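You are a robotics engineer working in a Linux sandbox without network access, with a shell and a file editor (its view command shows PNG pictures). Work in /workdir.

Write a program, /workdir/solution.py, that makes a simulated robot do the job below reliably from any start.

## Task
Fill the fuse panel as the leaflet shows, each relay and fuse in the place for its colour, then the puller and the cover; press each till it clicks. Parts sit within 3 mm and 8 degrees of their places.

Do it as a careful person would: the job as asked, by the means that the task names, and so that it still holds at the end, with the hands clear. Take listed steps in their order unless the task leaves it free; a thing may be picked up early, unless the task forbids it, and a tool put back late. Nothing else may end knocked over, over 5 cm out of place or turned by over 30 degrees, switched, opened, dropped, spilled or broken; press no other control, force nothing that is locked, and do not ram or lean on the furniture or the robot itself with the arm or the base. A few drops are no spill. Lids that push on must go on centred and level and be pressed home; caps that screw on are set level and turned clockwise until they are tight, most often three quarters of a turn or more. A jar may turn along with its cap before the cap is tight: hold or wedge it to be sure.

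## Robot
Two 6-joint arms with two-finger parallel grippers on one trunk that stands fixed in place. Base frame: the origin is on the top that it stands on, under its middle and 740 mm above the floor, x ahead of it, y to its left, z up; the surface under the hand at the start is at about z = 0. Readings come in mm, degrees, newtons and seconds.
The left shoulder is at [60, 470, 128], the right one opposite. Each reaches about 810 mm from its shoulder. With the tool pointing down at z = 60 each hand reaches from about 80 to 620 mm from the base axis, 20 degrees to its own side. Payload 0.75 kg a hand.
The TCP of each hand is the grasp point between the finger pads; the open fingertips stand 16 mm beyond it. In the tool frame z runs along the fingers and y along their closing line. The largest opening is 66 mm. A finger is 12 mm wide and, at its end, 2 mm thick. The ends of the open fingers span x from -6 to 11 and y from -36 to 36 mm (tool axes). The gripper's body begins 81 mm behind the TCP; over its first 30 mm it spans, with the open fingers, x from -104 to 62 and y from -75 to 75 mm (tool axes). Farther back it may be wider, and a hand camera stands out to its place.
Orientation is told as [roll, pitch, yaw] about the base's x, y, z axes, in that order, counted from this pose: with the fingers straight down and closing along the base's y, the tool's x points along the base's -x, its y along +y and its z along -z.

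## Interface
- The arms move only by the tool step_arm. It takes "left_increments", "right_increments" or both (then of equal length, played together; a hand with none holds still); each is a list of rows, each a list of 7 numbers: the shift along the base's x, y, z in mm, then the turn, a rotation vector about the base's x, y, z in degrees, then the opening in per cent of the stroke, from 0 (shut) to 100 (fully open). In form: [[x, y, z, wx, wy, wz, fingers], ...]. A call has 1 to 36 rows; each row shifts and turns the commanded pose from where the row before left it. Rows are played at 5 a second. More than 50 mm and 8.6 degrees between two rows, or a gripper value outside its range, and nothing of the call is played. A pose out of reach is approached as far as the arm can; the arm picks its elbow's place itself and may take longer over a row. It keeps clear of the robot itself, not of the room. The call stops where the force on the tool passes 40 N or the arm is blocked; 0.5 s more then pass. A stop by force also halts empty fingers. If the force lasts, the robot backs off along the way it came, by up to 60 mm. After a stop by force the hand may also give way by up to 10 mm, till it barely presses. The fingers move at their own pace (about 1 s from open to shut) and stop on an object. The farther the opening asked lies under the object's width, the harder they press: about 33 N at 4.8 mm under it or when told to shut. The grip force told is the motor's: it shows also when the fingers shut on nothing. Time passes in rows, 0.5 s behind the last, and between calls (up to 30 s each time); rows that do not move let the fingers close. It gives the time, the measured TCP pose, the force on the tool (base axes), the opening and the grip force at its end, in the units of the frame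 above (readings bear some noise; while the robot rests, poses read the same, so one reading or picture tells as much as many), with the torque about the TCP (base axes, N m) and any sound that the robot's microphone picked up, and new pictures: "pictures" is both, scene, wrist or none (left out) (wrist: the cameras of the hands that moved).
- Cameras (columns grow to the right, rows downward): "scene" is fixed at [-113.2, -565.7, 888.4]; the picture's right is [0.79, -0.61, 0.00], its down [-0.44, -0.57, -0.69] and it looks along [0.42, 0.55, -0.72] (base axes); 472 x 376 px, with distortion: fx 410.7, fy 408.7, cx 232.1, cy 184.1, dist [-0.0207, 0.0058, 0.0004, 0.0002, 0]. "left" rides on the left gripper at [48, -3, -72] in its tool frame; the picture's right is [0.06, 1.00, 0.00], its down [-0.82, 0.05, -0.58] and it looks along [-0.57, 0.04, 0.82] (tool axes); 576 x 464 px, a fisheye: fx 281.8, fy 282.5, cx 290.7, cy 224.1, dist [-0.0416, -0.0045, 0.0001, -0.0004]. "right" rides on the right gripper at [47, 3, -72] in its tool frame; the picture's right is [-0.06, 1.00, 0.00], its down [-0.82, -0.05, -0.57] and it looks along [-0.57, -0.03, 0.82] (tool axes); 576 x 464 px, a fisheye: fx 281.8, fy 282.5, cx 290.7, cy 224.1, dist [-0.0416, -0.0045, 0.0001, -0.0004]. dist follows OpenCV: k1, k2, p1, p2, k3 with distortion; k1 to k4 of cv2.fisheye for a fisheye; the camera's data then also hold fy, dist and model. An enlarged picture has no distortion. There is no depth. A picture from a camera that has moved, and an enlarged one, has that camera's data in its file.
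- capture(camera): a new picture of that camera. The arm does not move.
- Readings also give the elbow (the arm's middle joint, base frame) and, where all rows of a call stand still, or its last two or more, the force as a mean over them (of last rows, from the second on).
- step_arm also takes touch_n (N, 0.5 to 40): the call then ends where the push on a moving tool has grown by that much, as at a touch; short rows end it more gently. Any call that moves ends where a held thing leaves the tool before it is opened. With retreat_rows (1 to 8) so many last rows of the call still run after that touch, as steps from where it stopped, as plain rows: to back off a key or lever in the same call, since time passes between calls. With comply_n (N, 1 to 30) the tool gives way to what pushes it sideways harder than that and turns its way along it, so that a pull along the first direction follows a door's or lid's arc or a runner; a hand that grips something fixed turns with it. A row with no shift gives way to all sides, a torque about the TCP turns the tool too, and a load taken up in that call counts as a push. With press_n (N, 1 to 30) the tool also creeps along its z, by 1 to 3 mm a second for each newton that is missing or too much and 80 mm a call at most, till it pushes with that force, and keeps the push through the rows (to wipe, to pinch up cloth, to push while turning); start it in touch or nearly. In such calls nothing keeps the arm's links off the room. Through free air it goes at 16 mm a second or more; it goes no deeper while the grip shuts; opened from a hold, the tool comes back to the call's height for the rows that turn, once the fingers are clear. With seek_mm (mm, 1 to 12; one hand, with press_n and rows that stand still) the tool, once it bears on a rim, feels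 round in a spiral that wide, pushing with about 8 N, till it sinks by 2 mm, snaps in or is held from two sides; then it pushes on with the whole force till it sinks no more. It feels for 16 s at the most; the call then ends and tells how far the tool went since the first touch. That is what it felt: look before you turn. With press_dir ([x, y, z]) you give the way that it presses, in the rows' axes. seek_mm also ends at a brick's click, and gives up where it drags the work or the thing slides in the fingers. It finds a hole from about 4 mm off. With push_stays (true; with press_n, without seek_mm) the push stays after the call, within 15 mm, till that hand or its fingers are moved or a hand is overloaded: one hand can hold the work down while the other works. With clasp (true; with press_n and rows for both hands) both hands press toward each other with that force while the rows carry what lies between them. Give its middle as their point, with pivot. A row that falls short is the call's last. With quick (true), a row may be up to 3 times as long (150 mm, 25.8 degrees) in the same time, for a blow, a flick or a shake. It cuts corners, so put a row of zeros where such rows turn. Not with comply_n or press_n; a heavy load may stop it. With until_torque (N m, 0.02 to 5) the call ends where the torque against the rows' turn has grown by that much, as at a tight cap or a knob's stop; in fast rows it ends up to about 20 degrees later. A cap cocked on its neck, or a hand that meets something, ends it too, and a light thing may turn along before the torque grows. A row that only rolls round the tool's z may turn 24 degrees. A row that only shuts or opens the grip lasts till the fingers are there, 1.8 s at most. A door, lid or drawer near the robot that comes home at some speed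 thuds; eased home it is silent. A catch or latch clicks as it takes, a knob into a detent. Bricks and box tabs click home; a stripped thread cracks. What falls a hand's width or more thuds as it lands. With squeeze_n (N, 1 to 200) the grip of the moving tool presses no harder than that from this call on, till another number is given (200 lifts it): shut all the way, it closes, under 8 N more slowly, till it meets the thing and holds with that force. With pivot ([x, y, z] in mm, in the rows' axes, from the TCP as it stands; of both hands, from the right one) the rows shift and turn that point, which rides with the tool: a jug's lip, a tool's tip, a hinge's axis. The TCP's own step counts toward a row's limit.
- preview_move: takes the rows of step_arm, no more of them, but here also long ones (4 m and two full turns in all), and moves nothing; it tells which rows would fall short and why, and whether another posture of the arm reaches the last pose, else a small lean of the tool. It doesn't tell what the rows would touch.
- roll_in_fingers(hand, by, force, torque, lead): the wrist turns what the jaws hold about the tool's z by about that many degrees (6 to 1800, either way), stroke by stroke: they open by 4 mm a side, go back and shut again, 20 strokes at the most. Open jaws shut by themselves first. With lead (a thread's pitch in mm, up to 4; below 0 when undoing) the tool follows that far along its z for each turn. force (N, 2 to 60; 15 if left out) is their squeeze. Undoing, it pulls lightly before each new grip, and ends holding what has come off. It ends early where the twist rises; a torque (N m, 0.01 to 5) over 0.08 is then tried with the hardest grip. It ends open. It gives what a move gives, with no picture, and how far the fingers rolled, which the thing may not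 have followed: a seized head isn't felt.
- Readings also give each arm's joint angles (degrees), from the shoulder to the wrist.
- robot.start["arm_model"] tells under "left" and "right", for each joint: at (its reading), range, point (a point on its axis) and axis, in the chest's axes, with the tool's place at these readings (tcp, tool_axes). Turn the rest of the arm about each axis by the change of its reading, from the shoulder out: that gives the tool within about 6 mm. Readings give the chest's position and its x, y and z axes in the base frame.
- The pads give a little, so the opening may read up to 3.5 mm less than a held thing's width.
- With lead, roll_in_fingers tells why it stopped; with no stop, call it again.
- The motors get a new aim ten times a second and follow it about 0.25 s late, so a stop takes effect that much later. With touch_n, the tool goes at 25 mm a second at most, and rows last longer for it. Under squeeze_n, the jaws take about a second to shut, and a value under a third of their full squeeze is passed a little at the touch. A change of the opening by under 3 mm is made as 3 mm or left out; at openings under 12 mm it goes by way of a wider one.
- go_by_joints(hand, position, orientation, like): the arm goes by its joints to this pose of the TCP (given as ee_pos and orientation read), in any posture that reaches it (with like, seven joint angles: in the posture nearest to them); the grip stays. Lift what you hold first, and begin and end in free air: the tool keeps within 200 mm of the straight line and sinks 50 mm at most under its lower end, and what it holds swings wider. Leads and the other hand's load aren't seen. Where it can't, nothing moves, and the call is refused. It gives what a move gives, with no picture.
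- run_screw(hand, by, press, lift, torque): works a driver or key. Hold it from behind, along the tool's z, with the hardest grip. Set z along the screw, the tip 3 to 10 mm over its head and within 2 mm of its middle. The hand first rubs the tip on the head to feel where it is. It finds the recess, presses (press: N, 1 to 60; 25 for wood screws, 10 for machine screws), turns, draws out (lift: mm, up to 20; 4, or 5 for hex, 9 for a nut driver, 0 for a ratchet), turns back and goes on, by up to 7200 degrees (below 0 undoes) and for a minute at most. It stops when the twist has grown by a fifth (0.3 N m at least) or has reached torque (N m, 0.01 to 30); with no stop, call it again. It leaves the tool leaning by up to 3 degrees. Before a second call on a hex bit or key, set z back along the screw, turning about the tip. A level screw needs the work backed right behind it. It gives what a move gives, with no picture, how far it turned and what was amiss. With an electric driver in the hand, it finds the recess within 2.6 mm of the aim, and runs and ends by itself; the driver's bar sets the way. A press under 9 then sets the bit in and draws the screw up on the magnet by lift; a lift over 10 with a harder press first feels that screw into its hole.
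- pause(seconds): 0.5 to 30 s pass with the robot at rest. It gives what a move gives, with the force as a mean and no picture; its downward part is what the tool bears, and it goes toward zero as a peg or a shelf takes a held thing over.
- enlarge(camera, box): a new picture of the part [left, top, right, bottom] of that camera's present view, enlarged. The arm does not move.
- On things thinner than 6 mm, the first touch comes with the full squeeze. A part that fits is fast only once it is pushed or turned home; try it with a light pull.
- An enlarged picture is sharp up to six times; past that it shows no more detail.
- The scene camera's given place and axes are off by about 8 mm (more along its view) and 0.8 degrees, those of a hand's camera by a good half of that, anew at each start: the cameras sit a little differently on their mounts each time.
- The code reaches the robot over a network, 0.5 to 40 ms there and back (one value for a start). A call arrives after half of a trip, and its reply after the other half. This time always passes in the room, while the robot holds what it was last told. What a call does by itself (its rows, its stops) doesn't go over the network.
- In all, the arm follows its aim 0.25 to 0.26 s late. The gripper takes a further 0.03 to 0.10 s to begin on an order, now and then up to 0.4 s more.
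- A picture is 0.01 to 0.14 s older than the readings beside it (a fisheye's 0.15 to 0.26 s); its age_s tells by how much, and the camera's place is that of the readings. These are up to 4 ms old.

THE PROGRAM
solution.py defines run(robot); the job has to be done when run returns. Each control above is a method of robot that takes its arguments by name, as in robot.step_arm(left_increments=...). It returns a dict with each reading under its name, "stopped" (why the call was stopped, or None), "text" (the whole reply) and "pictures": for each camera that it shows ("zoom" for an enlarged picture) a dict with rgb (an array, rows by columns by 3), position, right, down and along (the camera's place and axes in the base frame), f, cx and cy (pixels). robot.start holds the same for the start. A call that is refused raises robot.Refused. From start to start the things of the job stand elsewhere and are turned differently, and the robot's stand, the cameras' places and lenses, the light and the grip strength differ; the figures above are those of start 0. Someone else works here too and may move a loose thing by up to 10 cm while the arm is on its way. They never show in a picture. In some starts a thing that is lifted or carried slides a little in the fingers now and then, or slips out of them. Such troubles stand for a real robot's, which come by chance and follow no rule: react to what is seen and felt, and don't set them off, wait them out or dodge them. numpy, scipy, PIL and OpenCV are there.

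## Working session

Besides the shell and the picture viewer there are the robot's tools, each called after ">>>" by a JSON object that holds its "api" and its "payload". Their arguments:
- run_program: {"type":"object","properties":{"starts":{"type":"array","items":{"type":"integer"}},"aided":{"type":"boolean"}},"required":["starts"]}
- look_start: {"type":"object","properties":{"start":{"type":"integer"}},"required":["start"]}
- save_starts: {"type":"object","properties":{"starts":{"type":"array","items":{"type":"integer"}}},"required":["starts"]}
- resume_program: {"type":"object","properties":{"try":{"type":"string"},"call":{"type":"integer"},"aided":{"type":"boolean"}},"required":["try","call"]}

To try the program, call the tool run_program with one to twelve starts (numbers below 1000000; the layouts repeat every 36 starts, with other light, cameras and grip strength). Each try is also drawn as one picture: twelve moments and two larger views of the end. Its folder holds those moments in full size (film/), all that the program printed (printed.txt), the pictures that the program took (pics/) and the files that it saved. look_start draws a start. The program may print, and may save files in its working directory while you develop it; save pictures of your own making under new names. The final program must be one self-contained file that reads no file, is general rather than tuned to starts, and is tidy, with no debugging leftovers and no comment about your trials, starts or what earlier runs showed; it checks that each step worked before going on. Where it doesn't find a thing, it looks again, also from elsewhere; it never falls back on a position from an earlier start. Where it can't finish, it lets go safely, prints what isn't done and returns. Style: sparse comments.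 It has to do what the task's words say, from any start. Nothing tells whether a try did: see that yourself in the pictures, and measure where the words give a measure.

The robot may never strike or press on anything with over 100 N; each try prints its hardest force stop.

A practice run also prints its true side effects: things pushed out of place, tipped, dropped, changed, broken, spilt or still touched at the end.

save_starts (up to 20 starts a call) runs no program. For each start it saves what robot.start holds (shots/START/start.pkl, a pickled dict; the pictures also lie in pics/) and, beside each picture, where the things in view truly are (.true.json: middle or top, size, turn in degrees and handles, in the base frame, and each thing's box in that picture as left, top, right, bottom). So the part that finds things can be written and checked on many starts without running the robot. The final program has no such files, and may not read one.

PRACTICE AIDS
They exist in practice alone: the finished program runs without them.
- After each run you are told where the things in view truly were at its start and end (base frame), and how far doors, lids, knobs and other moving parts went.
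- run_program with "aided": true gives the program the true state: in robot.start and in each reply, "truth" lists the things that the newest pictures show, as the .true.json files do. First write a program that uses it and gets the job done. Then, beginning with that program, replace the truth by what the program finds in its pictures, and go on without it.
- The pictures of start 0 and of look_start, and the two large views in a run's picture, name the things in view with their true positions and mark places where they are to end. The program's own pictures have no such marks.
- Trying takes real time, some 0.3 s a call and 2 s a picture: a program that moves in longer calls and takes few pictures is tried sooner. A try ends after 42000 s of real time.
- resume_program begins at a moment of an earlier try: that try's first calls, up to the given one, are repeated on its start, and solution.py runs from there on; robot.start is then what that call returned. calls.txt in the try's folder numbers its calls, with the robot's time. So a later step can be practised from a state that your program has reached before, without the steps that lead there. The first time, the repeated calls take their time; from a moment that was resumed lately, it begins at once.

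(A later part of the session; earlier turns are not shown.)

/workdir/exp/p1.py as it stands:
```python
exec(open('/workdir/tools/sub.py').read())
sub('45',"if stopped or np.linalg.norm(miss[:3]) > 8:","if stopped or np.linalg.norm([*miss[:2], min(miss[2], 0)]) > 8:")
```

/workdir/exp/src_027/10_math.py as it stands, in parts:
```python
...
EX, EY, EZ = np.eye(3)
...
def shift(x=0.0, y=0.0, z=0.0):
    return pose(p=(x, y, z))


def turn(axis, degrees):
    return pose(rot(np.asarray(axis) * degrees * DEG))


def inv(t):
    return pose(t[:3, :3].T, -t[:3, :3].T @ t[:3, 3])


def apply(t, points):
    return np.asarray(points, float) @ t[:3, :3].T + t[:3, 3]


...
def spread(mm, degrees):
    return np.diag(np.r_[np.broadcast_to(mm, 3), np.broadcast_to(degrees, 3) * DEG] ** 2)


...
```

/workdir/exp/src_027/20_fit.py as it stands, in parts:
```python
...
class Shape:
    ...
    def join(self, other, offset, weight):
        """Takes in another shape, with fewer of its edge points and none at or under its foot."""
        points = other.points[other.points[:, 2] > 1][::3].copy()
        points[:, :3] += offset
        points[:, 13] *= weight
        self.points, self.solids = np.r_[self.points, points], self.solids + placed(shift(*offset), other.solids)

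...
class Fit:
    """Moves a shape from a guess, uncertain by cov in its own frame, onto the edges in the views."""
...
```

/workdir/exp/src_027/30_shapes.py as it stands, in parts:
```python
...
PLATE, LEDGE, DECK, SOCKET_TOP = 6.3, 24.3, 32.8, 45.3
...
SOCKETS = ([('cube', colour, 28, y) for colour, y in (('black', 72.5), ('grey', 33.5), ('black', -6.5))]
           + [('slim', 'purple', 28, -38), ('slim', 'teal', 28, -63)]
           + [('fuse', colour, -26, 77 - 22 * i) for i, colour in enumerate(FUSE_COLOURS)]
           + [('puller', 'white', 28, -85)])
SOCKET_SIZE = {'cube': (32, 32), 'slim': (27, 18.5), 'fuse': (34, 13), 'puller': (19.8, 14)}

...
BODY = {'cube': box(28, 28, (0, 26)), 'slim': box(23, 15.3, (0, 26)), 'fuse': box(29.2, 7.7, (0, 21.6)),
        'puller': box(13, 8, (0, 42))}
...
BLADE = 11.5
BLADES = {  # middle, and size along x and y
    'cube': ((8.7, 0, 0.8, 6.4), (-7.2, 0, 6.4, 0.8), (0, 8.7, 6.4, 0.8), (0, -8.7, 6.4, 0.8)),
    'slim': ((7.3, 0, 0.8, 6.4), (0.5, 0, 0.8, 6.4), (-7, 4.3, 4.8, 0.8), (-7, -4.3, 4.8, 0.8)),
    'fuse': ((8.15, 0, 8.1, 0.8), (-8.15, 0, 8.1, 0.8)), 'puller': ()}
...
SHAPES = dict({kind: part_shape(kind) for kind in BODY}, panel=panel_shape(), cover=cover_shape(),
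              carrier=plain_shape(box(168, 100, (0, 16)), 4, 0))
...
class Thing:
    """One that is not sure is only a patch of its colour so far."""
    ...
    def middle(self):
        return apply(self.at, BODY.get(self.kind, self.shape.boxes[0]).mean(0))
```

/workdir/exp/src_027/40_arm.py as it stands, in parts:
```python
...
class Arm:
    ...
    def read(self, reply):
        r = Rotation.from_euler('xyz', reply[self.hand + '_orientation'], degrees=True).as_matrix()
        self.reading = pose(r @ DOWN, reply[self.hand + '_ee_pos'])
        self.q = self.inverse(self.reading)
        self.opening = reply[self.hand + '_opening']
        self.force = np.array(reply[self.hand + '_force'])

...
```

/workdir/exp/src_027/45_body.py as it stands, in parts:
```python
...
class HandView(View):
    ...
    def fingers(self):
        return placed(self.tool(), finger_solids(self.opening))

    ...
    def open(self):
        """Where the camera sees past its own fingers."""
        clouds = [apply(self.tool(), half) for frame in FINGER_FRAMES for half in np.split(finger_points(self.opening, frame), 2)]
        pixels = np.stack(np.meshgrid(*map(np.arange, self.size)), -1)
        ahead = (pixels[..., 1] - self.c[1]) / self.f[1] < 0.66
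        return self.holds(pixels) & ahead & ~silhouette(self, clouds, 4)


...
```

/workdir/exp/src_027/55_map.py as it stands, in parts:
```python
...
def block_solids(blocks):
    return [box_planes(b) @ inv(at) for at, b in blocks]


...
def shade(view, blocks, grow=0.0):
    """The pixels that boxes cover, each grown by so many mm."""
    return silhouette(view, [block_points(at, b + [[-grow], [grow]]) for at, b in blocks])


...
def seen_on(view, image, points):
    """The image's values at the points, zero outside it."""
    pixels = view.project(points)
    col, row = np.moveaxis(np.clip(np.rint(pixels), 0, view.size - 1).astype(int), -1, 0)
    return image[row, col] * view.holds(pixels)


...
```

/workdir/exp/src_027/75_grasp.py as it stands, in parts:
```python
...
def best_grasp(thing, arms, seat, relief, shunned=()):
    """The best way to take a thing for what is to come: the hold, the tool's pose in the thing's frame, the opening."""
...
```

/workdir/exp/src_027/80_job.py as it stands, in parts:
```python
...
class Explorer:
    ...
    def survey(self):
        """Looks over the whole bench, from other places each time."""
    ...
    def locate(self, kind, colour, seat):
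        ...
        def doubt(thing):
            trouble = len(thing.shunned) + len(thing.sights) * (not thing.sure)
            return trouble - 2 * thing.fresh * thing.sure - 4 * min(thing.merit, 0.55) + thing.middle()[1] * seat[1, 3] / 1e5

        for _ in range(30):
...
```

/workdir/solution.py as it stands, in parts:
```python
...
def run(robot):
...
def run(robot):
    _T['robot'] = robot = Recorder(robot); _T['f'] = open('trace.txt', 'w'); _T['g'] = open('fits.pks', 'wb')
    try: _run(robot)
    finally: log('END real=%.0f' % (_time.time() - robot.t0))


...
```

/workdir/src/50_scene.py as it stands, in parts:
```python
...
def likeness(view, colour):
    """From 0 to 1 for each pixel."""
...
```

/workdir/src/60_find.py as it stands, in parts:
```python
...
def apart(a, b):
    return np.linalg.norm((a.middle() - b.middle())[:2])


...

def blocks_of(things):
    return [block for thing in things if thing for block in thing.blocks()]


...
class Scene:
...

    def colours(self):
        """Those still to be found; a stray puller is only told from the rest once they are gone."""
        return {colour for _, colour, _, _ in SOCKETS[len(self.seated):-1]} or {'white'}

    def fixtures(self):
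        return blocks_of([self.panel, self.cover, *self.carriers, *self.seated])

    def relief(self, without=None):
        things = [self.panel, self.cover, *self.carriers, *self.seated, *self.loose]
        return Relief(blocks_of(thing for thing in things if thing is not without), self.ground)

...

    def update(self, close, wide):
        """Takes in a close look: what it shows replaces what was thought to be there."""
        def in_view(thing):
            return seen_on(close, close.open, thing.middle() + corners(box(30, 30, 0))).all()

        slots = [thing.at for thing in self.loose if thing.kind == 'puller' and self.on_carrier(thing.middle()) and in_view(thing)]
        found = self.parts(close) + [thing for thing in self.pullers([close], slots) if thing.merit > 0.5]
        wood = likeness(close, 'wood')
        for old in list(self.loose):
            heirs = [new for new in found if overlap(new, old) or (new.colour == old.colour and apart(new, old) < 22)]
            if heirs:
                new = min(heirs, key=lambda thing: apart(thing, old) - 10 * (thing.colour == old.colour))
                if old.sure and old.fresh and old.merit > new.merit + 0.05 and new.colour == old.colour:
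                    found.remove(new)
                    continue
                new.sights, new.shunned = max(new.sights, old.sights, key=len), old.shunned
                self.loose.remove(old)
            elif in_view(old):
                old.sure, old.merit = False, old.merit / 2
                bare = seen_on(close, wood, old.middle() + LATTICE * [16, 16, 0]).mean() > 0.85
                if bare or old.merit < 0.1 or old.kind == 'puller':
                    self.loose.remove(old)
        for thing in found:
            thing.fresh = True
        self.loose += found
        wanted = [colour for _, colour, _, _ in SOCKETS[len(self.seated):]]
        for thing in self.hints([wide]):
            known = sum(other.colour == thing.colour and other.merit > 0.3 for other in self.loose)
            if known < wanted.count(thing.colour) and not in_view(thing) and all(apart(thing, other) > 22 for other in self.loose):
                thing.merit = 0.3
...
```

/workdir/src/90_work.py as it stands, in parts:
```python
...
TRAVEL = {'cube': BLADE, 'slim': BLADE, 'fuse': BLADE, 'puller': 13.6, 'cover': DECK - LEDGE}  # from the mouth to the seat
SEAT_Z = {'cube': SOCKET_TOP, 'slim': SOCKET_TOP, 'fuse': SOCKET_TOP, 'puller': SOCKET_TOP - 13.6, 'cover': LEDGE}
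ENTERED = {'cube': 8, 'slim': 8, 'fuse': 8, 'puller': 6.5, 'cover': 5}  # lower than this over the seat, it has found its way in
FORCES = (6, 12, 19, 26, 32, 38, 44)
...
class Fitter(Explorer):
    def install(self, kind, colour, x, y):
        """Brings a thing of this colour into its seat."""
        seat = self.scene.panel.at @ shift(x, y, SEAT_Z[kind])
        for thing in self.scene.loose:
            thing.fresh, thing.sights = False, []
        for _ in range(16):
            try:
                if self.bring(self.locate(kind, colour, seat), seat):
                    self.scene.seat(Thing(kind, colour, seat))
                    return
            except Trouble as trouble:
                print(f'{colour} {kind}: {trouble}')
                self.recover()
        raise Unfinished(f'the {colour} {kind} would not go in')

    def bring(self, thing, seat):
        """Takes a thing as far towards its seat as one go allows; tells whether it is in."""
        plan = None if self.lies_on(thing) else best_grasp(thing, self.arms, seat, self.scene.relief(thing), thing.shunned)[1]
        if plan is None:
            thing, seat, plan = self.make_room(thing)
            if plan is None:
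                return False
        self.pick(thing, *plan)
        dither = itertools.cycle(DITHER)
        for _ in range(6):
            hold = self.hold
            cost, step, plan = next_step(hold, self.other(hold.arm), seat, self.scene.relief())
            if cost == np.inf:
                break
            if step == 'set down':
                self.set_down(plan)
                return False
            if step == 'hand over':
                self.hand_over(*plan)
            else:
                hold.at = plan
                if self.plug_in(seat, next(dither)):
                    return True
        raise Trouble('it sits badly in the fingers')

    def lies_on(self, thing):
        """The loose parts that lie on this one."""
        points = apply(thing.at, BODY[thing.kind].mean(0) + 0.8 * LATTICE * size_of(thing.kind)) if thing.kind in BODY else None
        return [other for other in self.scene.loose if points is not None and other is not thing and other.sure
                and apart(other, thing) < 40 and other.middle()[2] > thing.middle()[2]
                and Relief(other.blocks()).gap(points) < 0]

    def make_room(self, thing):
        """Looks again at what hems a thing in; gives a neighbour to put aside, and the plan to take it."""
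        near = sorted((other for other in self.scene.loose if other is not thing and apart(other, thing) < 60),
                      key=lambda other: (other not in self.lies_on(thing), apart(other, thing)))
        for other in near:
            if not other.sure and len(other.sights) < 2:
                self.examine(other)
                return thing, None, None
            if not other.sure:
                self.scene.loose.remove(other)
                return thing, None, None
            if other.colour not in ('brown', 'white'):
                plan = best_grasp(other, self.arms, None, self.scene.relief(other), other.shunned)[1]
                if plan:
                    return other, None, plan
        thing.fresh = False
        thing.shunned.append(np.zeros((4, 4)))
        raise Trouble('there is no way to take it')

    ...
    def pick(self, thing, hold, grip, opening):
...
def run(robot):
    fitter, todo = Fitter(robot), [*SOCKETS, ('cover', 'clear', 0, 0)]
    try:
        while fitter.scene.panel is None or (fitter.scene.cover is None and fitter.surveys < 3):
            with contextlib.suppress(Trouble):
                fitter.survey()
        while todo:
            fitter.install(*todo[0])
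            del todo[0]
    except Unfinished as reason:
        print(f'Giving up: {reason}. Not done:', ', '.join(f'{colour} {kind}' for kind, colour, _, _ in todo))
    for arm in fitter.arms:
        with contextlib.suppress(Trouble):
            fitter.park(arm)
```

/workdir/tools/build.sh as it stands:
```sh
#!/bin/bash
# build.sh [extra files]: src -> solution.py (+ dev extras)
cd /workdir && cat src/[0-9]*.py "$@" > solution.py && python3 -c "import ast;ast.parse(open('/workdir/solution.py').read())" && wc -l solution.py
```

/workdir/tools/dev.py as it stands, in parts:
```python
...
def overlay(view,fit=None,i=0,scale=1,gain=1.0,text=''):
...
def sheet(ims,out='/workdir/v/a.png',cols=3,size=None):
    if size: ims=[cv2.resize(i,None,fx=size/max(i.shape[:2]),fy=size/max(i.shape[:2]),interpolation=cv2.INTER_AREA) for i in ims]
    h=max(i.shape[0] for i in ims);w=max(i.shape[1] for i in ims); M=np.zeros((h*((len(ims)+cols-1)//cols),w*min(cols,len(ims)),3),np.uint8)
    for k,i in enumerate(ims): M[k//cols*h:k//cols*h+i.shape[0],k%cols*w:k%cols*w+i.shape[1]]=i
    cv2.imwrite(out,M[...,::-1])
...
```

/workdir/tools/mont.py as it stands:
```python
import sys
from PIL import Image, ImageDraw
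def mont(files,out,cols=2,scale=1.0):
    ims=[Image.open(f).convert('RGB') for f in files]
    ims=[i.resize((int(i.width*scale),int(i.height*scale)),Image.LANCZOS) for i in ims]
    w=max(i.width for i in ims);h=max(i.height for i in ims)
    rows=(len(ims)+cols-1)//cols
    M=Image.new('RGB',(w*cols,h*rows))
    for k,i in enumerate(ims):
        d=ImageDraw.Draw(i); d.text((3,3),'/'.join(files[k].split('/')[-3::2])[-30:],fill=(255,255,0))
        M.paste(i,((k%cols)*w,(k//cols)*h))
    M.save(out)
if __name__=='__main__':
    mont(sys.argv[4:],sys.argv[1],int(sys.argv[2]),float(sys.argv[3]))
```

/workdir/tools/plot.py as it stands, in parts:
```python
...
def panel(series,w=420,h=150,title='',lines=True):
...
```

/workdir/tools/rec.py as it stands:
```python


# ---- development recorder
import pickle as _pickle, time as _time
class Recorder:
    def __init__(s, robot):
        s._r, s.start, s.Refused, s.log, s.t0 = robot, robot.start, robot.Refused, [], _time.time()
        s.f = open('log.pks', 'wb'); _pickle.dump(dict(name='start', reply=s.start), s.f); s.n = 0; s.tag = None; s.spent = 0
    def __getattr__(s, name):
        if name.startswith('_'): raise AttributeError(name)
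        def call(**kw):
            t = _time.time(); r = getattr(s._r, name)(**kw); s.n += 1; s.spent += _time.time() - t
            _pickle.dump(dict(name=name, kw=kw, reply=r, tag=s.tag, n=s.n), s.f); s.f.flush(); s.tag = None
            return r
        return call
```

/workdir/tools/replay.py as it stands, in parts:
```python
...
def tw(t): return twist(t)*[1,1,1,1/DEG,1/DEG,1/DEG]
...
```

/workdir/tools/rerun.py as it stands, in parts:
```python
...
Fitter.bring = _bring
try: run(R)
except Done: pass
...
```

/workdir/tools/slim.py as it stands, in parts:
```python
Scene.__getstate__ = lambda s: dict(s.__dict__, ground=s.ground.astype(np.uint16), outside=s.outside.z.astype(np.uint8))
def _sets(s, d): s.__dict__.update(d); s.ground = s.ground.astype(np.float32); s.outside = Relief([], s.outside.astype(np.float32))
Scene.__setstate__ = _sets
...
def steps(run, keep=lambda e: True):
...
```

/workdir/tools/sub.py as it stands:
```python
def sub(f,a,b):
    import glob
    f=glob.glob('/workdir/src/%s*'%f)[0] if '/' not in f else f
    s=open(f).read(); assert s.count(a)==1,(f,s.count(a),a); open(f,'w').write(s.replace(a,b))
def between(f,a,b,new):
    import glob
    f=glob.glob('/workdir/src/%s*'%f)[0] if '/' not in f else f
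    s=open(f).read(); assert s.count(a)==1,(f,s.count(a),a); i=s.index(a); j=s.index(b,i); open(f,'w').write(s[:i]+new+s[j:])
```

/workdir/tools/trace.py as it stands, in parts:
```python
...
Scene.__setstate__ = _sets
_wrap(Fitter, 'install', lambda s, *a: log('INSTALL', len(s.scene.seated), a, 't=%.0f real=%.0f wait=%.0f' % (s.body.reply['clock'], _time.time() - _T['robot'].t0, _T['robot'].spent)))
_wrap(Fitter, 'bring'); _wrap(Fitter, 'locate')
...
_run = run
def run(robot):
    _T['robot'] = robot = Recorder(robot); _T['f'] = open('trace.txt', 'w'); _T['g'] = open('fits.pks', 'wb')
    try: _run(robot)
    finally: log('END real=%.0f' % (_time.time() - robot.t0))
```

```bash
cd /workdir; python3 - <<'E'
exec(open('/workdir/tools/sub.py').read())
between('90',"        plan = None if self.lies_on(thing)","        self.pick(thing, *plan)","""        cramping = self.lies_on(thing) + [other for other in self.scene.loose if other is not thing and at_seat(other, seat)]
        plan = None if cramping else best_grasp(thing, self.arms, seat, self.scene.relief(thing), thing.shunned)[1]
        if plan is None:
            thing, seat, plan = self.make_room(thing, cramping)
            if plan is None:
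                return False
""")
between('90',"    def make_room(","            if not other.sure and len","""    def make_room(self, thing, cramping):
        \"\"\"Looks again at what hems in a thing or its seat; gives a part to put aside, and the plan to take it.\"\"\"
        near = [other for other in self.scene.loose if other is not thing and apart(other, thing) < 60]
        for other in cramping + sorted(near, key=lambda other: apart(other, thing)):
""")
sub('80',"""            return trouble - 2 * thing.fresh * thing.sure - 4 * min(thing.merit, 0.55) + thing.middle()[1] * seat[1, 3] / 1e5
""","""            promise = 2 * thing.fresh * thing.sure + 4 * min(thing.merit, 0.55) + 4 * at_seat(thing, seat)
            return trouble - promise + thing.middle()[1] * seat[1, 3] / 1e5
""")
sub('60',"""def blocks_of(things):""","""def at_seat(thing, seat):
    reach = np.r_[42, 42] if thing.kind == 'cube' else np.r_[30, 30]
    return thing.middle()[2] > DECK and (np.abs(apply(inv(seat), thing.middle())[:2]) < reach).all()


def blocks_of(things):""")
E
python3 tools/rerun.py 027_start36 src_027 300 2>&1 | tail -1; grep -n "FAULT" -A14 runs/027_start41/trace.txt | grep -v -e push -e line_up -e ' grip ' -e stripe | cut -c1-170 | tail -32
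```

```text
AssertionError: (48, 'step_arm', 'enlarge')
127:[224]   FAULT carry [332.4 -12.1 123.9]
129-[228] TROUBLE the purple slim slipped out of the left hand
130-[228]   recover
131-[231]   examine purple?[332, -11, 46]0.60
132-[234]     fit sight right 0.85 n536 [ 0.6 -0.2  0.3 -0.  -0.5  0.1]
133-[235]     seen purple?[332, -11, 46]0.30 purple?[296, 4, 53]0.36
134-[235]   examine purple?[296, 4, 53]0.36
135-[238]     fit sight left 0.86 n664 [-0.7  0.5 -0.2 -0.   0.   0.1]
136-[239]     seen orange[224, 4, 4]0.80 purple[295, 5, 42]0.77
137-[239]   pick purple[295, 5, 42]0.77 right axis 0 open+7 tilt 12 skew 18
138-[242]     fit behold right 0.50 n111 [ 0.2 -5.4 -1.2 -1.5 -0.4  1.3]
139-[242] TROUBLE it does not lie as expected
140-[242]   recover
141-[244]   examine purple?[295, 5, 42]0.77
--
475:[830]   FAULT above [294.3 -40.7  72.7]
477-[834] TROUBLE the green fuse slipped out of the right hand
478-[834]   recover
479-[837]   examine green?[297, -40, 56]0.60
480-[839]     fit sight right 0.79 n815 [ 0.1 -0.4  0.7 -0.1 -0.2  0.1]
481-[840]     seen green?[293, -28, 49]0.57
482-[840]   examine green?[293, -28, 49]0.57
483-[842]     fit sight right 0.82 n967 [-0.1 -0.9 -0.  -0.1 -0.   0.1]
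484-[843]     seen green?[293, -28, 49]0.29 green?[319, -29, 29]0.45
485-[843]   examine green?[319, -29, 29]0.45
486-[845]     fit sight right 0.71 n409 [ 0.1 -0.8 -0.4 -0.2 -0.4  0.2]
487-[846]     seen green?[319, -29, 29]0.23 green?[293, -34, 29]0.52
488-[846]   examine green?[319, -29, 29]0.23
489-[848]     fit sight right 0.80 n697 [-0.   0.1  0.4 -0.  -0.3  0.2]
```

```bash
cd /workdir; python3 - <<'E'
s=open('/workdir/tools/rerun.py').read()
s=s.replace("try: run(R)","""_sol = open(f'/workdir/runs/{run_}/solution.py').read()
if 'development fault injection' in _sol:
    import os; os.chdir(f'/workdir/runs/{run_}'); log = lambda *a: None
    exec(_sol[_sol.index('# ---- development fault injection'):])
try: run(R)""")
open('/workdir/tools/rerun.py','w').write(s)
E
(python3 tools/rerun.py 027_start36 src_027 430 2>&1 | tail -1) & python3 tools/rerun.py 027_start41 src_027 900 2>&1 | tail -1; wait; R=runs/027_start41; python3 tools/mont.py v/a.jpg 4 0.58 runs/027_start36/t0259_close.jpg runs/027_start36/t0271_close.jpg runs/027_start36/t0285_close.jpg $R/t0235_close.jpg $R/t0239_close.jpg $R/t0840_close.jpg $R/t0843_close.jpg $R/t0846_close.jpg
```

```text
replayed to 431
replayed to 901
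```

View /workdir/v/a.jpg

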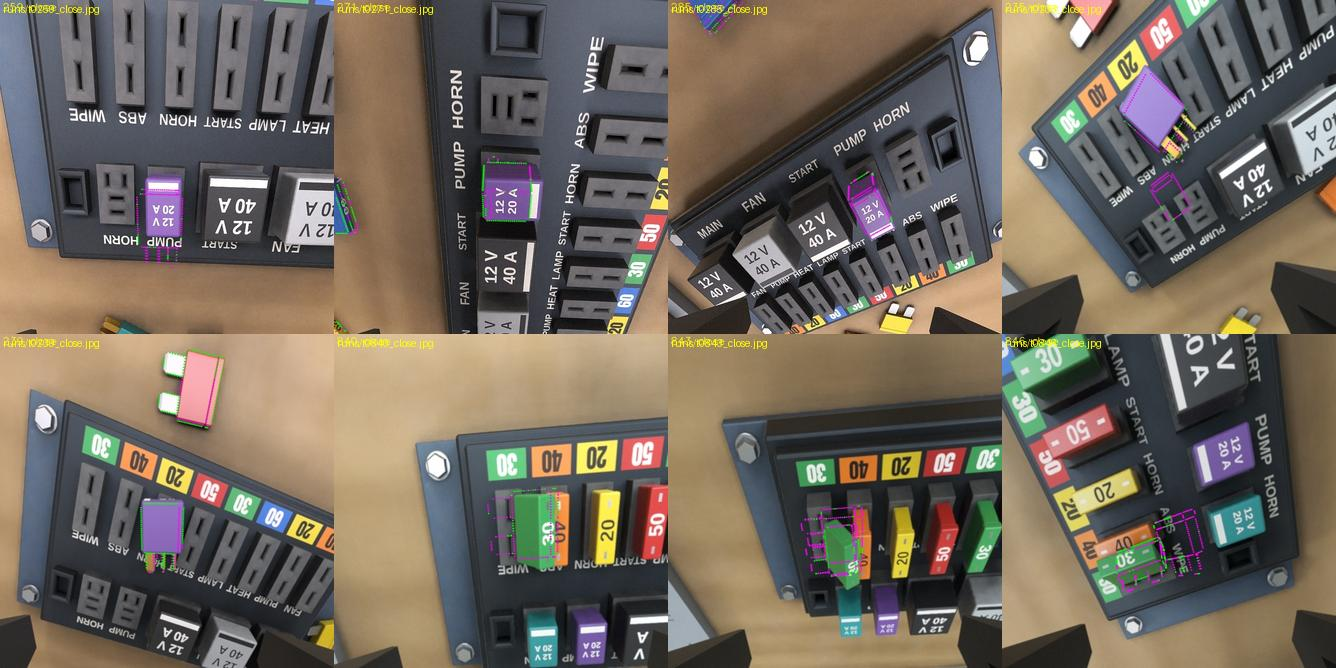

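```bash
cd /workdir; python3 - <<'E'
exec(open('/workdir/tools/sub.py').read())
sub('60',"""    def update(self, close, wide):
""",'''    def at_socket(self, view):
        """The next part, should it stand loose in its socket or lean there."""
        kind, colour, x, y = SOCKETS[len(self.seated)]
        screens, like, found = view.fingers() + block_solids(self.fixtures()), likeness(view, colour), []
        for height, tilt in ((4, 0), (10, 0), (10, -14), (10, 14), (10, -28), (10, 28)):
            at = self.panel.at @ shift(x, y, SOCKET_TOP + height - BLADE) @ turn(EX, tilt) @ shift(z=BLADE)
            fit = Fit(SHAPES[kind], at, spread([1.5, 2, 2.5], [6, 4, 4]), [view], screens, floor=0.03)
            found.append(Thing(kind, colour, fit.at))
            found[-1].merit = min(fit.share, np.mean(np.r_[like[shade(view, [(fit.at, BODY[kind])])], 0]) + 0.25) * (fit.count > 40)
        return max(found, key=lambda thing: thing.merit)

    def update(self, close, wide):
''')
E
cat > exp/d1.py <<'E'
exec(open('/workdir/tools/replay.py').read())
ims=[]
for r,keep in (('027_start36',lambda n:255<n<290),('027_start41',lambda n:230<n<260 or 835<n<860)):
    for e in steps(r,lambda e:e['name']=='update' and keep(e['n'])):
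        sc=e['scene']; v=e['args'][0]; kind,colour,x,y=SOCKETS[len(sc.seated)]; seat=sc.panel.at@shift(x,y,SOCKET_TOP)
        if not seen_on(v,v.open,seat[:3,3]): continue
        t=sc.at_socket(v); print(r,e['n'],colour,'%.2f'%t.merit,tw(inv(seat)@t.at).round(0))
        if len(ims)<12: ims.append(overlay(v,Fit(t.shape,t.at,spread(.01,.01),[v],searches=0),text='%d %.2f'%(e['n'],t.merit)))
        # empty sockets
        keepS=sc.seated
        o=[]
        for k in range(len(keepS)+1,13):
            sc.seated=keepS+[keepS[-1]]*(k-len(keepS)); 
            if seen_on(v,v.open,apply(sc.panel.at,[*SOCKETS[k][2:],45])): o.append(round(sc.at_socket(v).merit,2))
        print('    empty',np.array(o))
sheet(ims,'v/a.jpg',4,300)
E
python3 exp/d1.py
```

```text
027_start36 259 purple 0.97 [ 0. -0.  8.  1. -0.  1.]
    empty [0.25 0.27 0.25 0.25 0.25 0.25]
027_start36 262 purple 0.93 [ 0. -0.  9.  2.  1.  1.]
    empty [0.3  0.25 0.25 0.25 0.25 0.25]
027_start36 268 purple 0.88 [-0.  1.  9.  1. -1.  2.]
    empty [0.25 0.25 0.25 0.25 0.25 0.25 0.25 0.25 0.25]
027_start36 271 purple 0.87 [-1.  0.  9.  2. -0.  1.]
    empty [0.25 0.32 0.4  0.41 0.33 0.26 0.25]
027_start36 285 purple 0.84 [ 0. -1. 13.  3.  2.  2.]
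    empty [0.25 0.3  0.4  0.28 0.39 0.4  0.42 0.43 0.39]
027_start41 235 purple 0.25 [ -3.   0.  10.  -1. -10.  -0.]
    empty [0.25 0.25 0.27 0.28 0.3  0.25 0.26]
027_start41 239 purple 0.25 [-4.  0.  7.  1. -5.  0.]
    empty [0.25 0.25 0.25 0.25 0.25 0.25 0.25 0.25 0.25]
027_start41 248 purple 0.25 [-1.  3.  3. -2.  5. -2.]
    empty [0.25 0.25 0.25 0.25 0.25 0.25 0.25 0.25]
027_start41 251 purple 0.25 [-1.  2.  1.  0. -8.  0.]
    empty [0.25 0.25 0.25 0.25 0.25 0.25 0.25 0.25]
027_start41 840 green 0.78 [ -1.   6.   9. -29.  -1.  -0.]
    empty []
027_start41 843 green 0.79 [ -1.   6.   8. -29.  -0.  -0.]
    empty []
027_start41 846 green 0.74 [ -1.   5.   8. -35.  -2.  -1.]
    empty []
027_start41 849 green 0.83 [ -1.   6.   9. -28.  -0.  -1.]
    empty []
027_start41 852 green 0.85 [ -0.   6.   8. -29.   1.   0.]
    empty []
```

```bash
cd /workdir; python3 - <<'E'
exec(open('/workdir/tools/sub.py').read())
between('60',"    def at_socket(","    def update(",'''    def at_socket(self, view):
        """The part that is due, as it would stand loose in its socket or lean there."""
        kind, colour, seat = self.due()
        screens, like, found = view.fingers() + block_solids(self.fixtures()), likeness(view, colour), []
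        tips = shift(z=-BLADE * bool(BLADES[kind]))
        for height, tilt in ((4, 0), (10, 0), (10, -14), (10, 14), (10, -28), (10, 28)):
            at = seat @ shift(z=height) @ tips @ turn(EX, tilt) @ inv(tips)
            fit = Fit(SHAPES[kind], at, spread([1.5, 2, 2.5], [6, 4, 4]), [view], screens, floor=0.03)
            coloured = np.mean(np.r_[like[shade(view, [(fit.at, BODY[kind])])], 0])
            found.append(Thing(kind, colour, fit.at))
            found[-1].merit = min(fit.share, coloured + 0.25) * (fit.count > 40)
        return max(found, key=lambda thing: thing.merit)

''')
sub('60',"""        wood = likeness(close, 'wood')
        for old in list(self.loose):
""","""        kind, colour, seat = self.due()
        if kind in BODY and any(thing.colour == colour and at_seat(thing, seat) and in_view(thing) for thing in self.loose):
            standing = self.at_socket(close)
            if standing.merit > 0.72:
                found = [standing] + [thing for thing in found if thing.colour != colour or not at_seat(thing, seat)]
        wood = likeness(close, 'wood')
        for old in list(self.loose):
""")
sub('60',"""                if bare or old.merit < 0.1 or old.kind == 'puller':
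""","""                rolled = at_seat(old, seat) and any(new.colour == old.colour and new.sure for new in found)
                if bare or rolled or old.merit < 0.1 or old.kind == 'puller':
""")
sub('60',"""    def colours(self):
""",'''    def due(self):
        """The kind, colour and seat of what goes in next."""
        kind, colour, x, y = STEPS[len(self.seated)]
        return kind, colour, self.panel.at @ shift(x, y, SEAT_Z[kind])

    def colours(self):
''')
between('60',"def at_seat(","def blocks_of(","""def at_seat(thing, seat):
    return thing.middle()[2] > DECK and np.abs(apply(inv(seat), thing.middle())[:2]).max() < 30 + 12 * (thing.kind == 'cube')


""")
sub('90',"""SEAT_Z = {'cube': SOCKET_TOP, 'slim': SOCKET_TOP, 'fuse': SOCKET_TOP, 'puller': SOCKET_TOP - 13.6, 'cover': LEDGE}
""","")
sub('30',"""SOCKET_SIZE = {""","""STEPS = [*SOCKETS, ('cover', 'clear', 0, 0)]
SEAT_Z = {'cube': SOCKET_TOP, 'slim': SOCKET_TOP, 'fuse': SOCKET_TOP, 'puller': SOCKET_TOP - 13.6, 'cover': LEDGE}
SOCKET_SIZE = {""")
between('90',"    def install(","        for thing in self.scene.loose:",'''    def install(self, kind, colour, seat):
        """Brings a thing of this colour into its seat."""
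''')
between('90',"def run(robot):","    for arm in fitter.arms:","""def run(robot):
    fitter = Fitter(robot)
    scene = fitter.scene
    try:
        while scene.panel is None or (scene.cover is None and fitter.surveys < 3):
            with contextlib.suppress(Trouble):
                fitter.survey()
        while len(scene.seated) < len(STEPS):
            fitter.install(*scene.due())
    except Unfinished as reason:
        print(f'Giving up: {reason}. Not done:', ', '.join(f'{colour} {kind}' for kind, colour, _, _ in STEPS[len(scene.seated):]))
""")
sub('/workdir/tools/trace.py',"len(s.scene.seated), a,","len(s.scene.seated), a[:2],")
E
cat src/40_arm*; tools/build.sh tools/rec.py tools/trace.py tools/fault.py
```

```text
# ---------------------------------------------------------------- arms

DOWN = np.diag([-1.0, 1.0, -1.0])
LIMITS = np.array([[-170, -85, 22, -150, 18, -171], [170, 78, 162, 150, 122, 171]]) * DEG
FRICTION = np.array([0.27, 0.55, 0.45, 0.1, 0.12, 0.33]) * DEG  # by how much a joint trails its aim
STIFFNESS = np.array([43, 265, 227, 10.4, 37, 10.4]) * 1000  # N mm a radian
FULL_OPENING = 66.0


def about(axis, angles):
    """Rotations about a base axis (0, 1, 2), for an array of angles."""
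    r = np.zeros(np.shape(angles) + (3, 3))
    i, j = (axis + 1) % 3, (axis + 2) % 3
    r[..., axis, axis] = 1
    r[..., i, i] = r[..., j, j] = np.cos(angles)
    r[..., j, i] = np.sin(angles)
    r[..., i, j] = -r[..., j, i]
    return r


def ease(n):
    return (1 - np.cos(np.pi * np.arange(1, n + 1) / n)) / 2


def sides_of(change):
    return np.sign(change) * (np.abs(change) > 0.1 * DEG)


class Arm:
    """Joint angles q are the motors'; the links truly stand at q + offsets."""

    def __init__(self, start, hand):
        model = start['arm_model'][hand]
        points = np.array(model['point'] + [model['tcp']]) + start['chest position']
        self.hand, self.shoulder = hand, points[1]
        self.links = np.linalg.norm(points[[3, 5, 7]] - points[[1, 3, 5]], axis=1)
        self.offsets, self.trim = np.zeros(6), np.zeros(6)
        self.slack = np.array([-FRICTION, FRICTION])
        self.read(start)
        self.aim, self.grip = self.q + self.sag(self.q), FULL_OPENING
        self.gain = bench_gain(start['pictures'][hand]['rgb'])
        self.lens = View(start['pictures'][hand])
        self.mount = inv(self.reading) @ self.lens.told

    def read(self, reply):
        r = Rotation.from_euler('xyz', reply[self.hand + '_orientation'], degrees=True).as_matrix()
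        self.reading = pose(r @ DOWN, reply[self.hand + '_ee_pos'])
        self.q = self.inverse(self.reading)
        self.opening = reply[self.hand + '_opening']
        self.force = np.array(reply[self.hand + '_force'])

    def chain(self, q):
        """Tool poses, and a point and the axis of each joint."""
        q = np.asarray(q)
        r, p, points, spins = np.eye(3), self.shoulder + np.zeros(q.shape[:-1] + (3,)), [], []
        for i, (axis, length) in enumerate(zip((2, 1, 1, 2, 1, 2), (0, self.links[0], self.links[1], 0, 0, self.links[2]))):
            r = r @ about(axis, q[..., i])
            points.append(p)
            spins.append(r[..., axis])
            p = p + length * r[..., 2]
        tool = np.zeros(q.shape[:-1] + (4, 4))
        tool[..., :3, :3], tool[..., :3, 3], tool[..., 3, 3] = r, p, 1
        return tool, np.stack(points, -2), np.stack(spins, -2)

    def inverse(self, tool):
        """Joint angles with the elbow up; out of reach, the arm comes out stretched."""
        upper, fore, hand = self.links
        x, y, z = np.moveaxis(tool[..., :3, 3] - hand * tool[..., :3, 2] - self.shoulder, -1, 0)
        bend = np.arccos(np.clip((x * x + y * y + z * z - upper ** 2 - fore ** 2) / (2 * upper * fore), -1, 1))
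        lift = np.arctan2(np.hypot(x, y), z) - np.arctan2(fore * np.sin(bend), upper + fore * np.cos(bend))
        swing = np.arctan2(y, x)
        m = about(1, -lift - bend) @ about(2, -swing) @ tool[..., :3, :3]
        return np.stack([swing, lift, bend, np.arctan2(m[..., 1, 2], m[..., 0, 2]),
                         np.arccos(np.clip(m[..., 2, 2], -1, 1)), np.arctan2(m[..., 2, 1], -m[..., 2, 0])], -1)

    def jacobian(self, q):
        tool, points, spins = self.chain(q)
        return np.c_[np.cross(spins, tool[:3, 3] - points), spins].T

    def sag(self, q):
        """How far the aim has to lead each joint to bear the arm's weight."""
        tool, points, spins = self.chain(q)
        masses = ((0.5, points[2], 2), (0.7, points[4], 3), (1.0, apply(tool, [-20, 0, -100]), 6))
        torque = sum(m * np.cross(spins, p - points)[:, 2] * (np.arange(6) < n) for m, p, n in masses)
        return torque * [0, 1.15, 0.9, 6, 4, 6] * DEG / 1000

    def true(self, q=None):
        """Where the tool truly is at these motor angles; trim is what the last look showed on top."""
        tool = self.chain((self.q if q is None else q) + self.offsets)[0]
        tool[..., :3, :3] = rot(self.trim[3:]) @ tool[..., :3, :3]
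        tool[..., :3, 3] += self.trim[:3]
        return tool

    def correct(self, q=None, tool=None):
        """Takes in that the tool truly stood at this pose; without one, forgets the last correction."""
        self.trim = np.zeros(6)
        if tool is not None:
            model = self.true(q)
            self.trim = np.r_[tool[:3, 3] - model[:3, 3], rotvec(tool[:3, :3] @ model[:3, :3].T)]

    def solve(self, tool):
        tool = np.array(tool)
        tool[..., :3, :3] = rot(-self.trim[3:]) @ tool[..., :3, :3]
        tool[..., :3, 3] -= self.trim[:3]
        return self.inverse(tool) - self.offsets

    def room_at(self, q):
        """Degrees to the nearest joint limit, or to where the elbow would stand out into the room."""
        back = -self.links[0] * np.sin(q[..., 1])
        outwards = -back * np.sin(q[..., 0]) * np.sign(self.shoulder[1])
        elbow = np.minimum(95 - outwards, 165 - back) / 5
        return np.minimum(np.minimum(q - LIMITS[0], LIMITS[1] - q).min(-1) / DEG, elbow)

    def room(self, tool):
        return self.room_at(self.solve(tool))

    def swing(self, q, start=None):
        """A path on which all joints turn evenly."""
        start = self.q if start is None else start
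        tools = self.chain(np.linspace(start, q, 9))[0]
        way = np.linalg.norm(np.diff(tools[:, :3, 3], axis=0), axis=1).sum()
        n = int(max(way / 26, np.abs(q - start).max() / DEG / 4.5)) + 2
        return start + (q - start) * ease(n)[:, None]

    def line(self, tool, step=20.0, start=None):
        """A straight path of the tool."""
        start = self.true(start)
        way, spin = tool[:3, 3] - start[:3, 3], rotvec(tool[:3, :3] @ start[:3, :3].T)
        n = int(max(np.linalg.norm(way) / step, np.linalg.norm(spin) / DEG / 4)) + 1
        return self.solve([pose(rot(s * spin) @ start[:3, :3], start[:3, 3] + s * way) for s in ease(n)])

    def lead(self, q, sides):
        """The aim that brings the joints to q against sag, and against friction when they come from these sides."""
        return q + self.sag(q) + self.slack.mean(0) + sides * (self.slack[1] - self.slack[0]) / 2

    def rows(self, aims):
        rows, at = [], self.chain(self.aim)[0]
        for aim in aims:
            for n in itertools.count(1):
                tools = [at, *self.chain(np.linspace(self.aim, aim, n + 1)[1:])[0]]
                steps = [np.r_[b[:3, 3] - a[:3, 3], rotvec(b[:3, :3] @ a[:3, :3].T) / DEG] for a, b in zip(tools, tools[1:])]
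                if (np.linalg.norm(np.reshape(steps, (n, 2, 3)), axis=2) < [49, 8.4]).all():
                    break
            rows += [[*map(float, step), 100 * self.grip / FULL_OPENING] for step in steps]
            self.aim, at = aim, tools[-1]
        return rows

    def learn(self, sides):
        """Takes in how far the joints, having moved freely, stayed behind their aim."""
        miss = np.clip(self.aim - self.lead(self.q, sides), -DEG, DEG) * np.abs(sides)
        self.slack += miss * np.where(sides * [[-1], [1]] > 0, 0.5, 0.15)
        half = np.clip((self.slack[1] - self.slack[0]) / 2, FRICTION - 0.2 * DEG, FRICTION + 0.3 * DEG)
        edge = np.where(sides > 0, self.slack[1] - half, np.where(sides < 0, self.slack[0] + half, self.slack.mean(0)))
        edge = np.clip(edge, -1.5 * DEG, 1.5 * DEG)
        self.slack = np.array([edge - half, edge + half])
2316 solution.py
```

```bash
cd /workdir; python3 - <<'E'
exec(open('/workdir/tools/sub.py').read())
between('/workdir/tools/fault.py',"_FAULTS = ","_F = ","""_FAULTS = {37: {4: 'taker', 6: 'carry', 9: 'meet', 13: 'above'}, 72: {5: 'above', 7: 'lift', 13: 'lift'}, 74: {10: 'above', 14: 'lift'},
           76: {0: 'above', 13: 'carry'}, 77: {12: 'above', 14: 'carry'}, 78: {11: 'carry', 14: 'above'}}
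""")
E
tools/build.sh tools/rec.py tools/trace.py tools/fault.py; cp -r src exp/src_028; python3 -m pyflakes solution.py 2>/dev/null | head; rm -rf runs/021_* runs/022_*/pics runs/023_*/pics
```

```text
2315 solution.py
```

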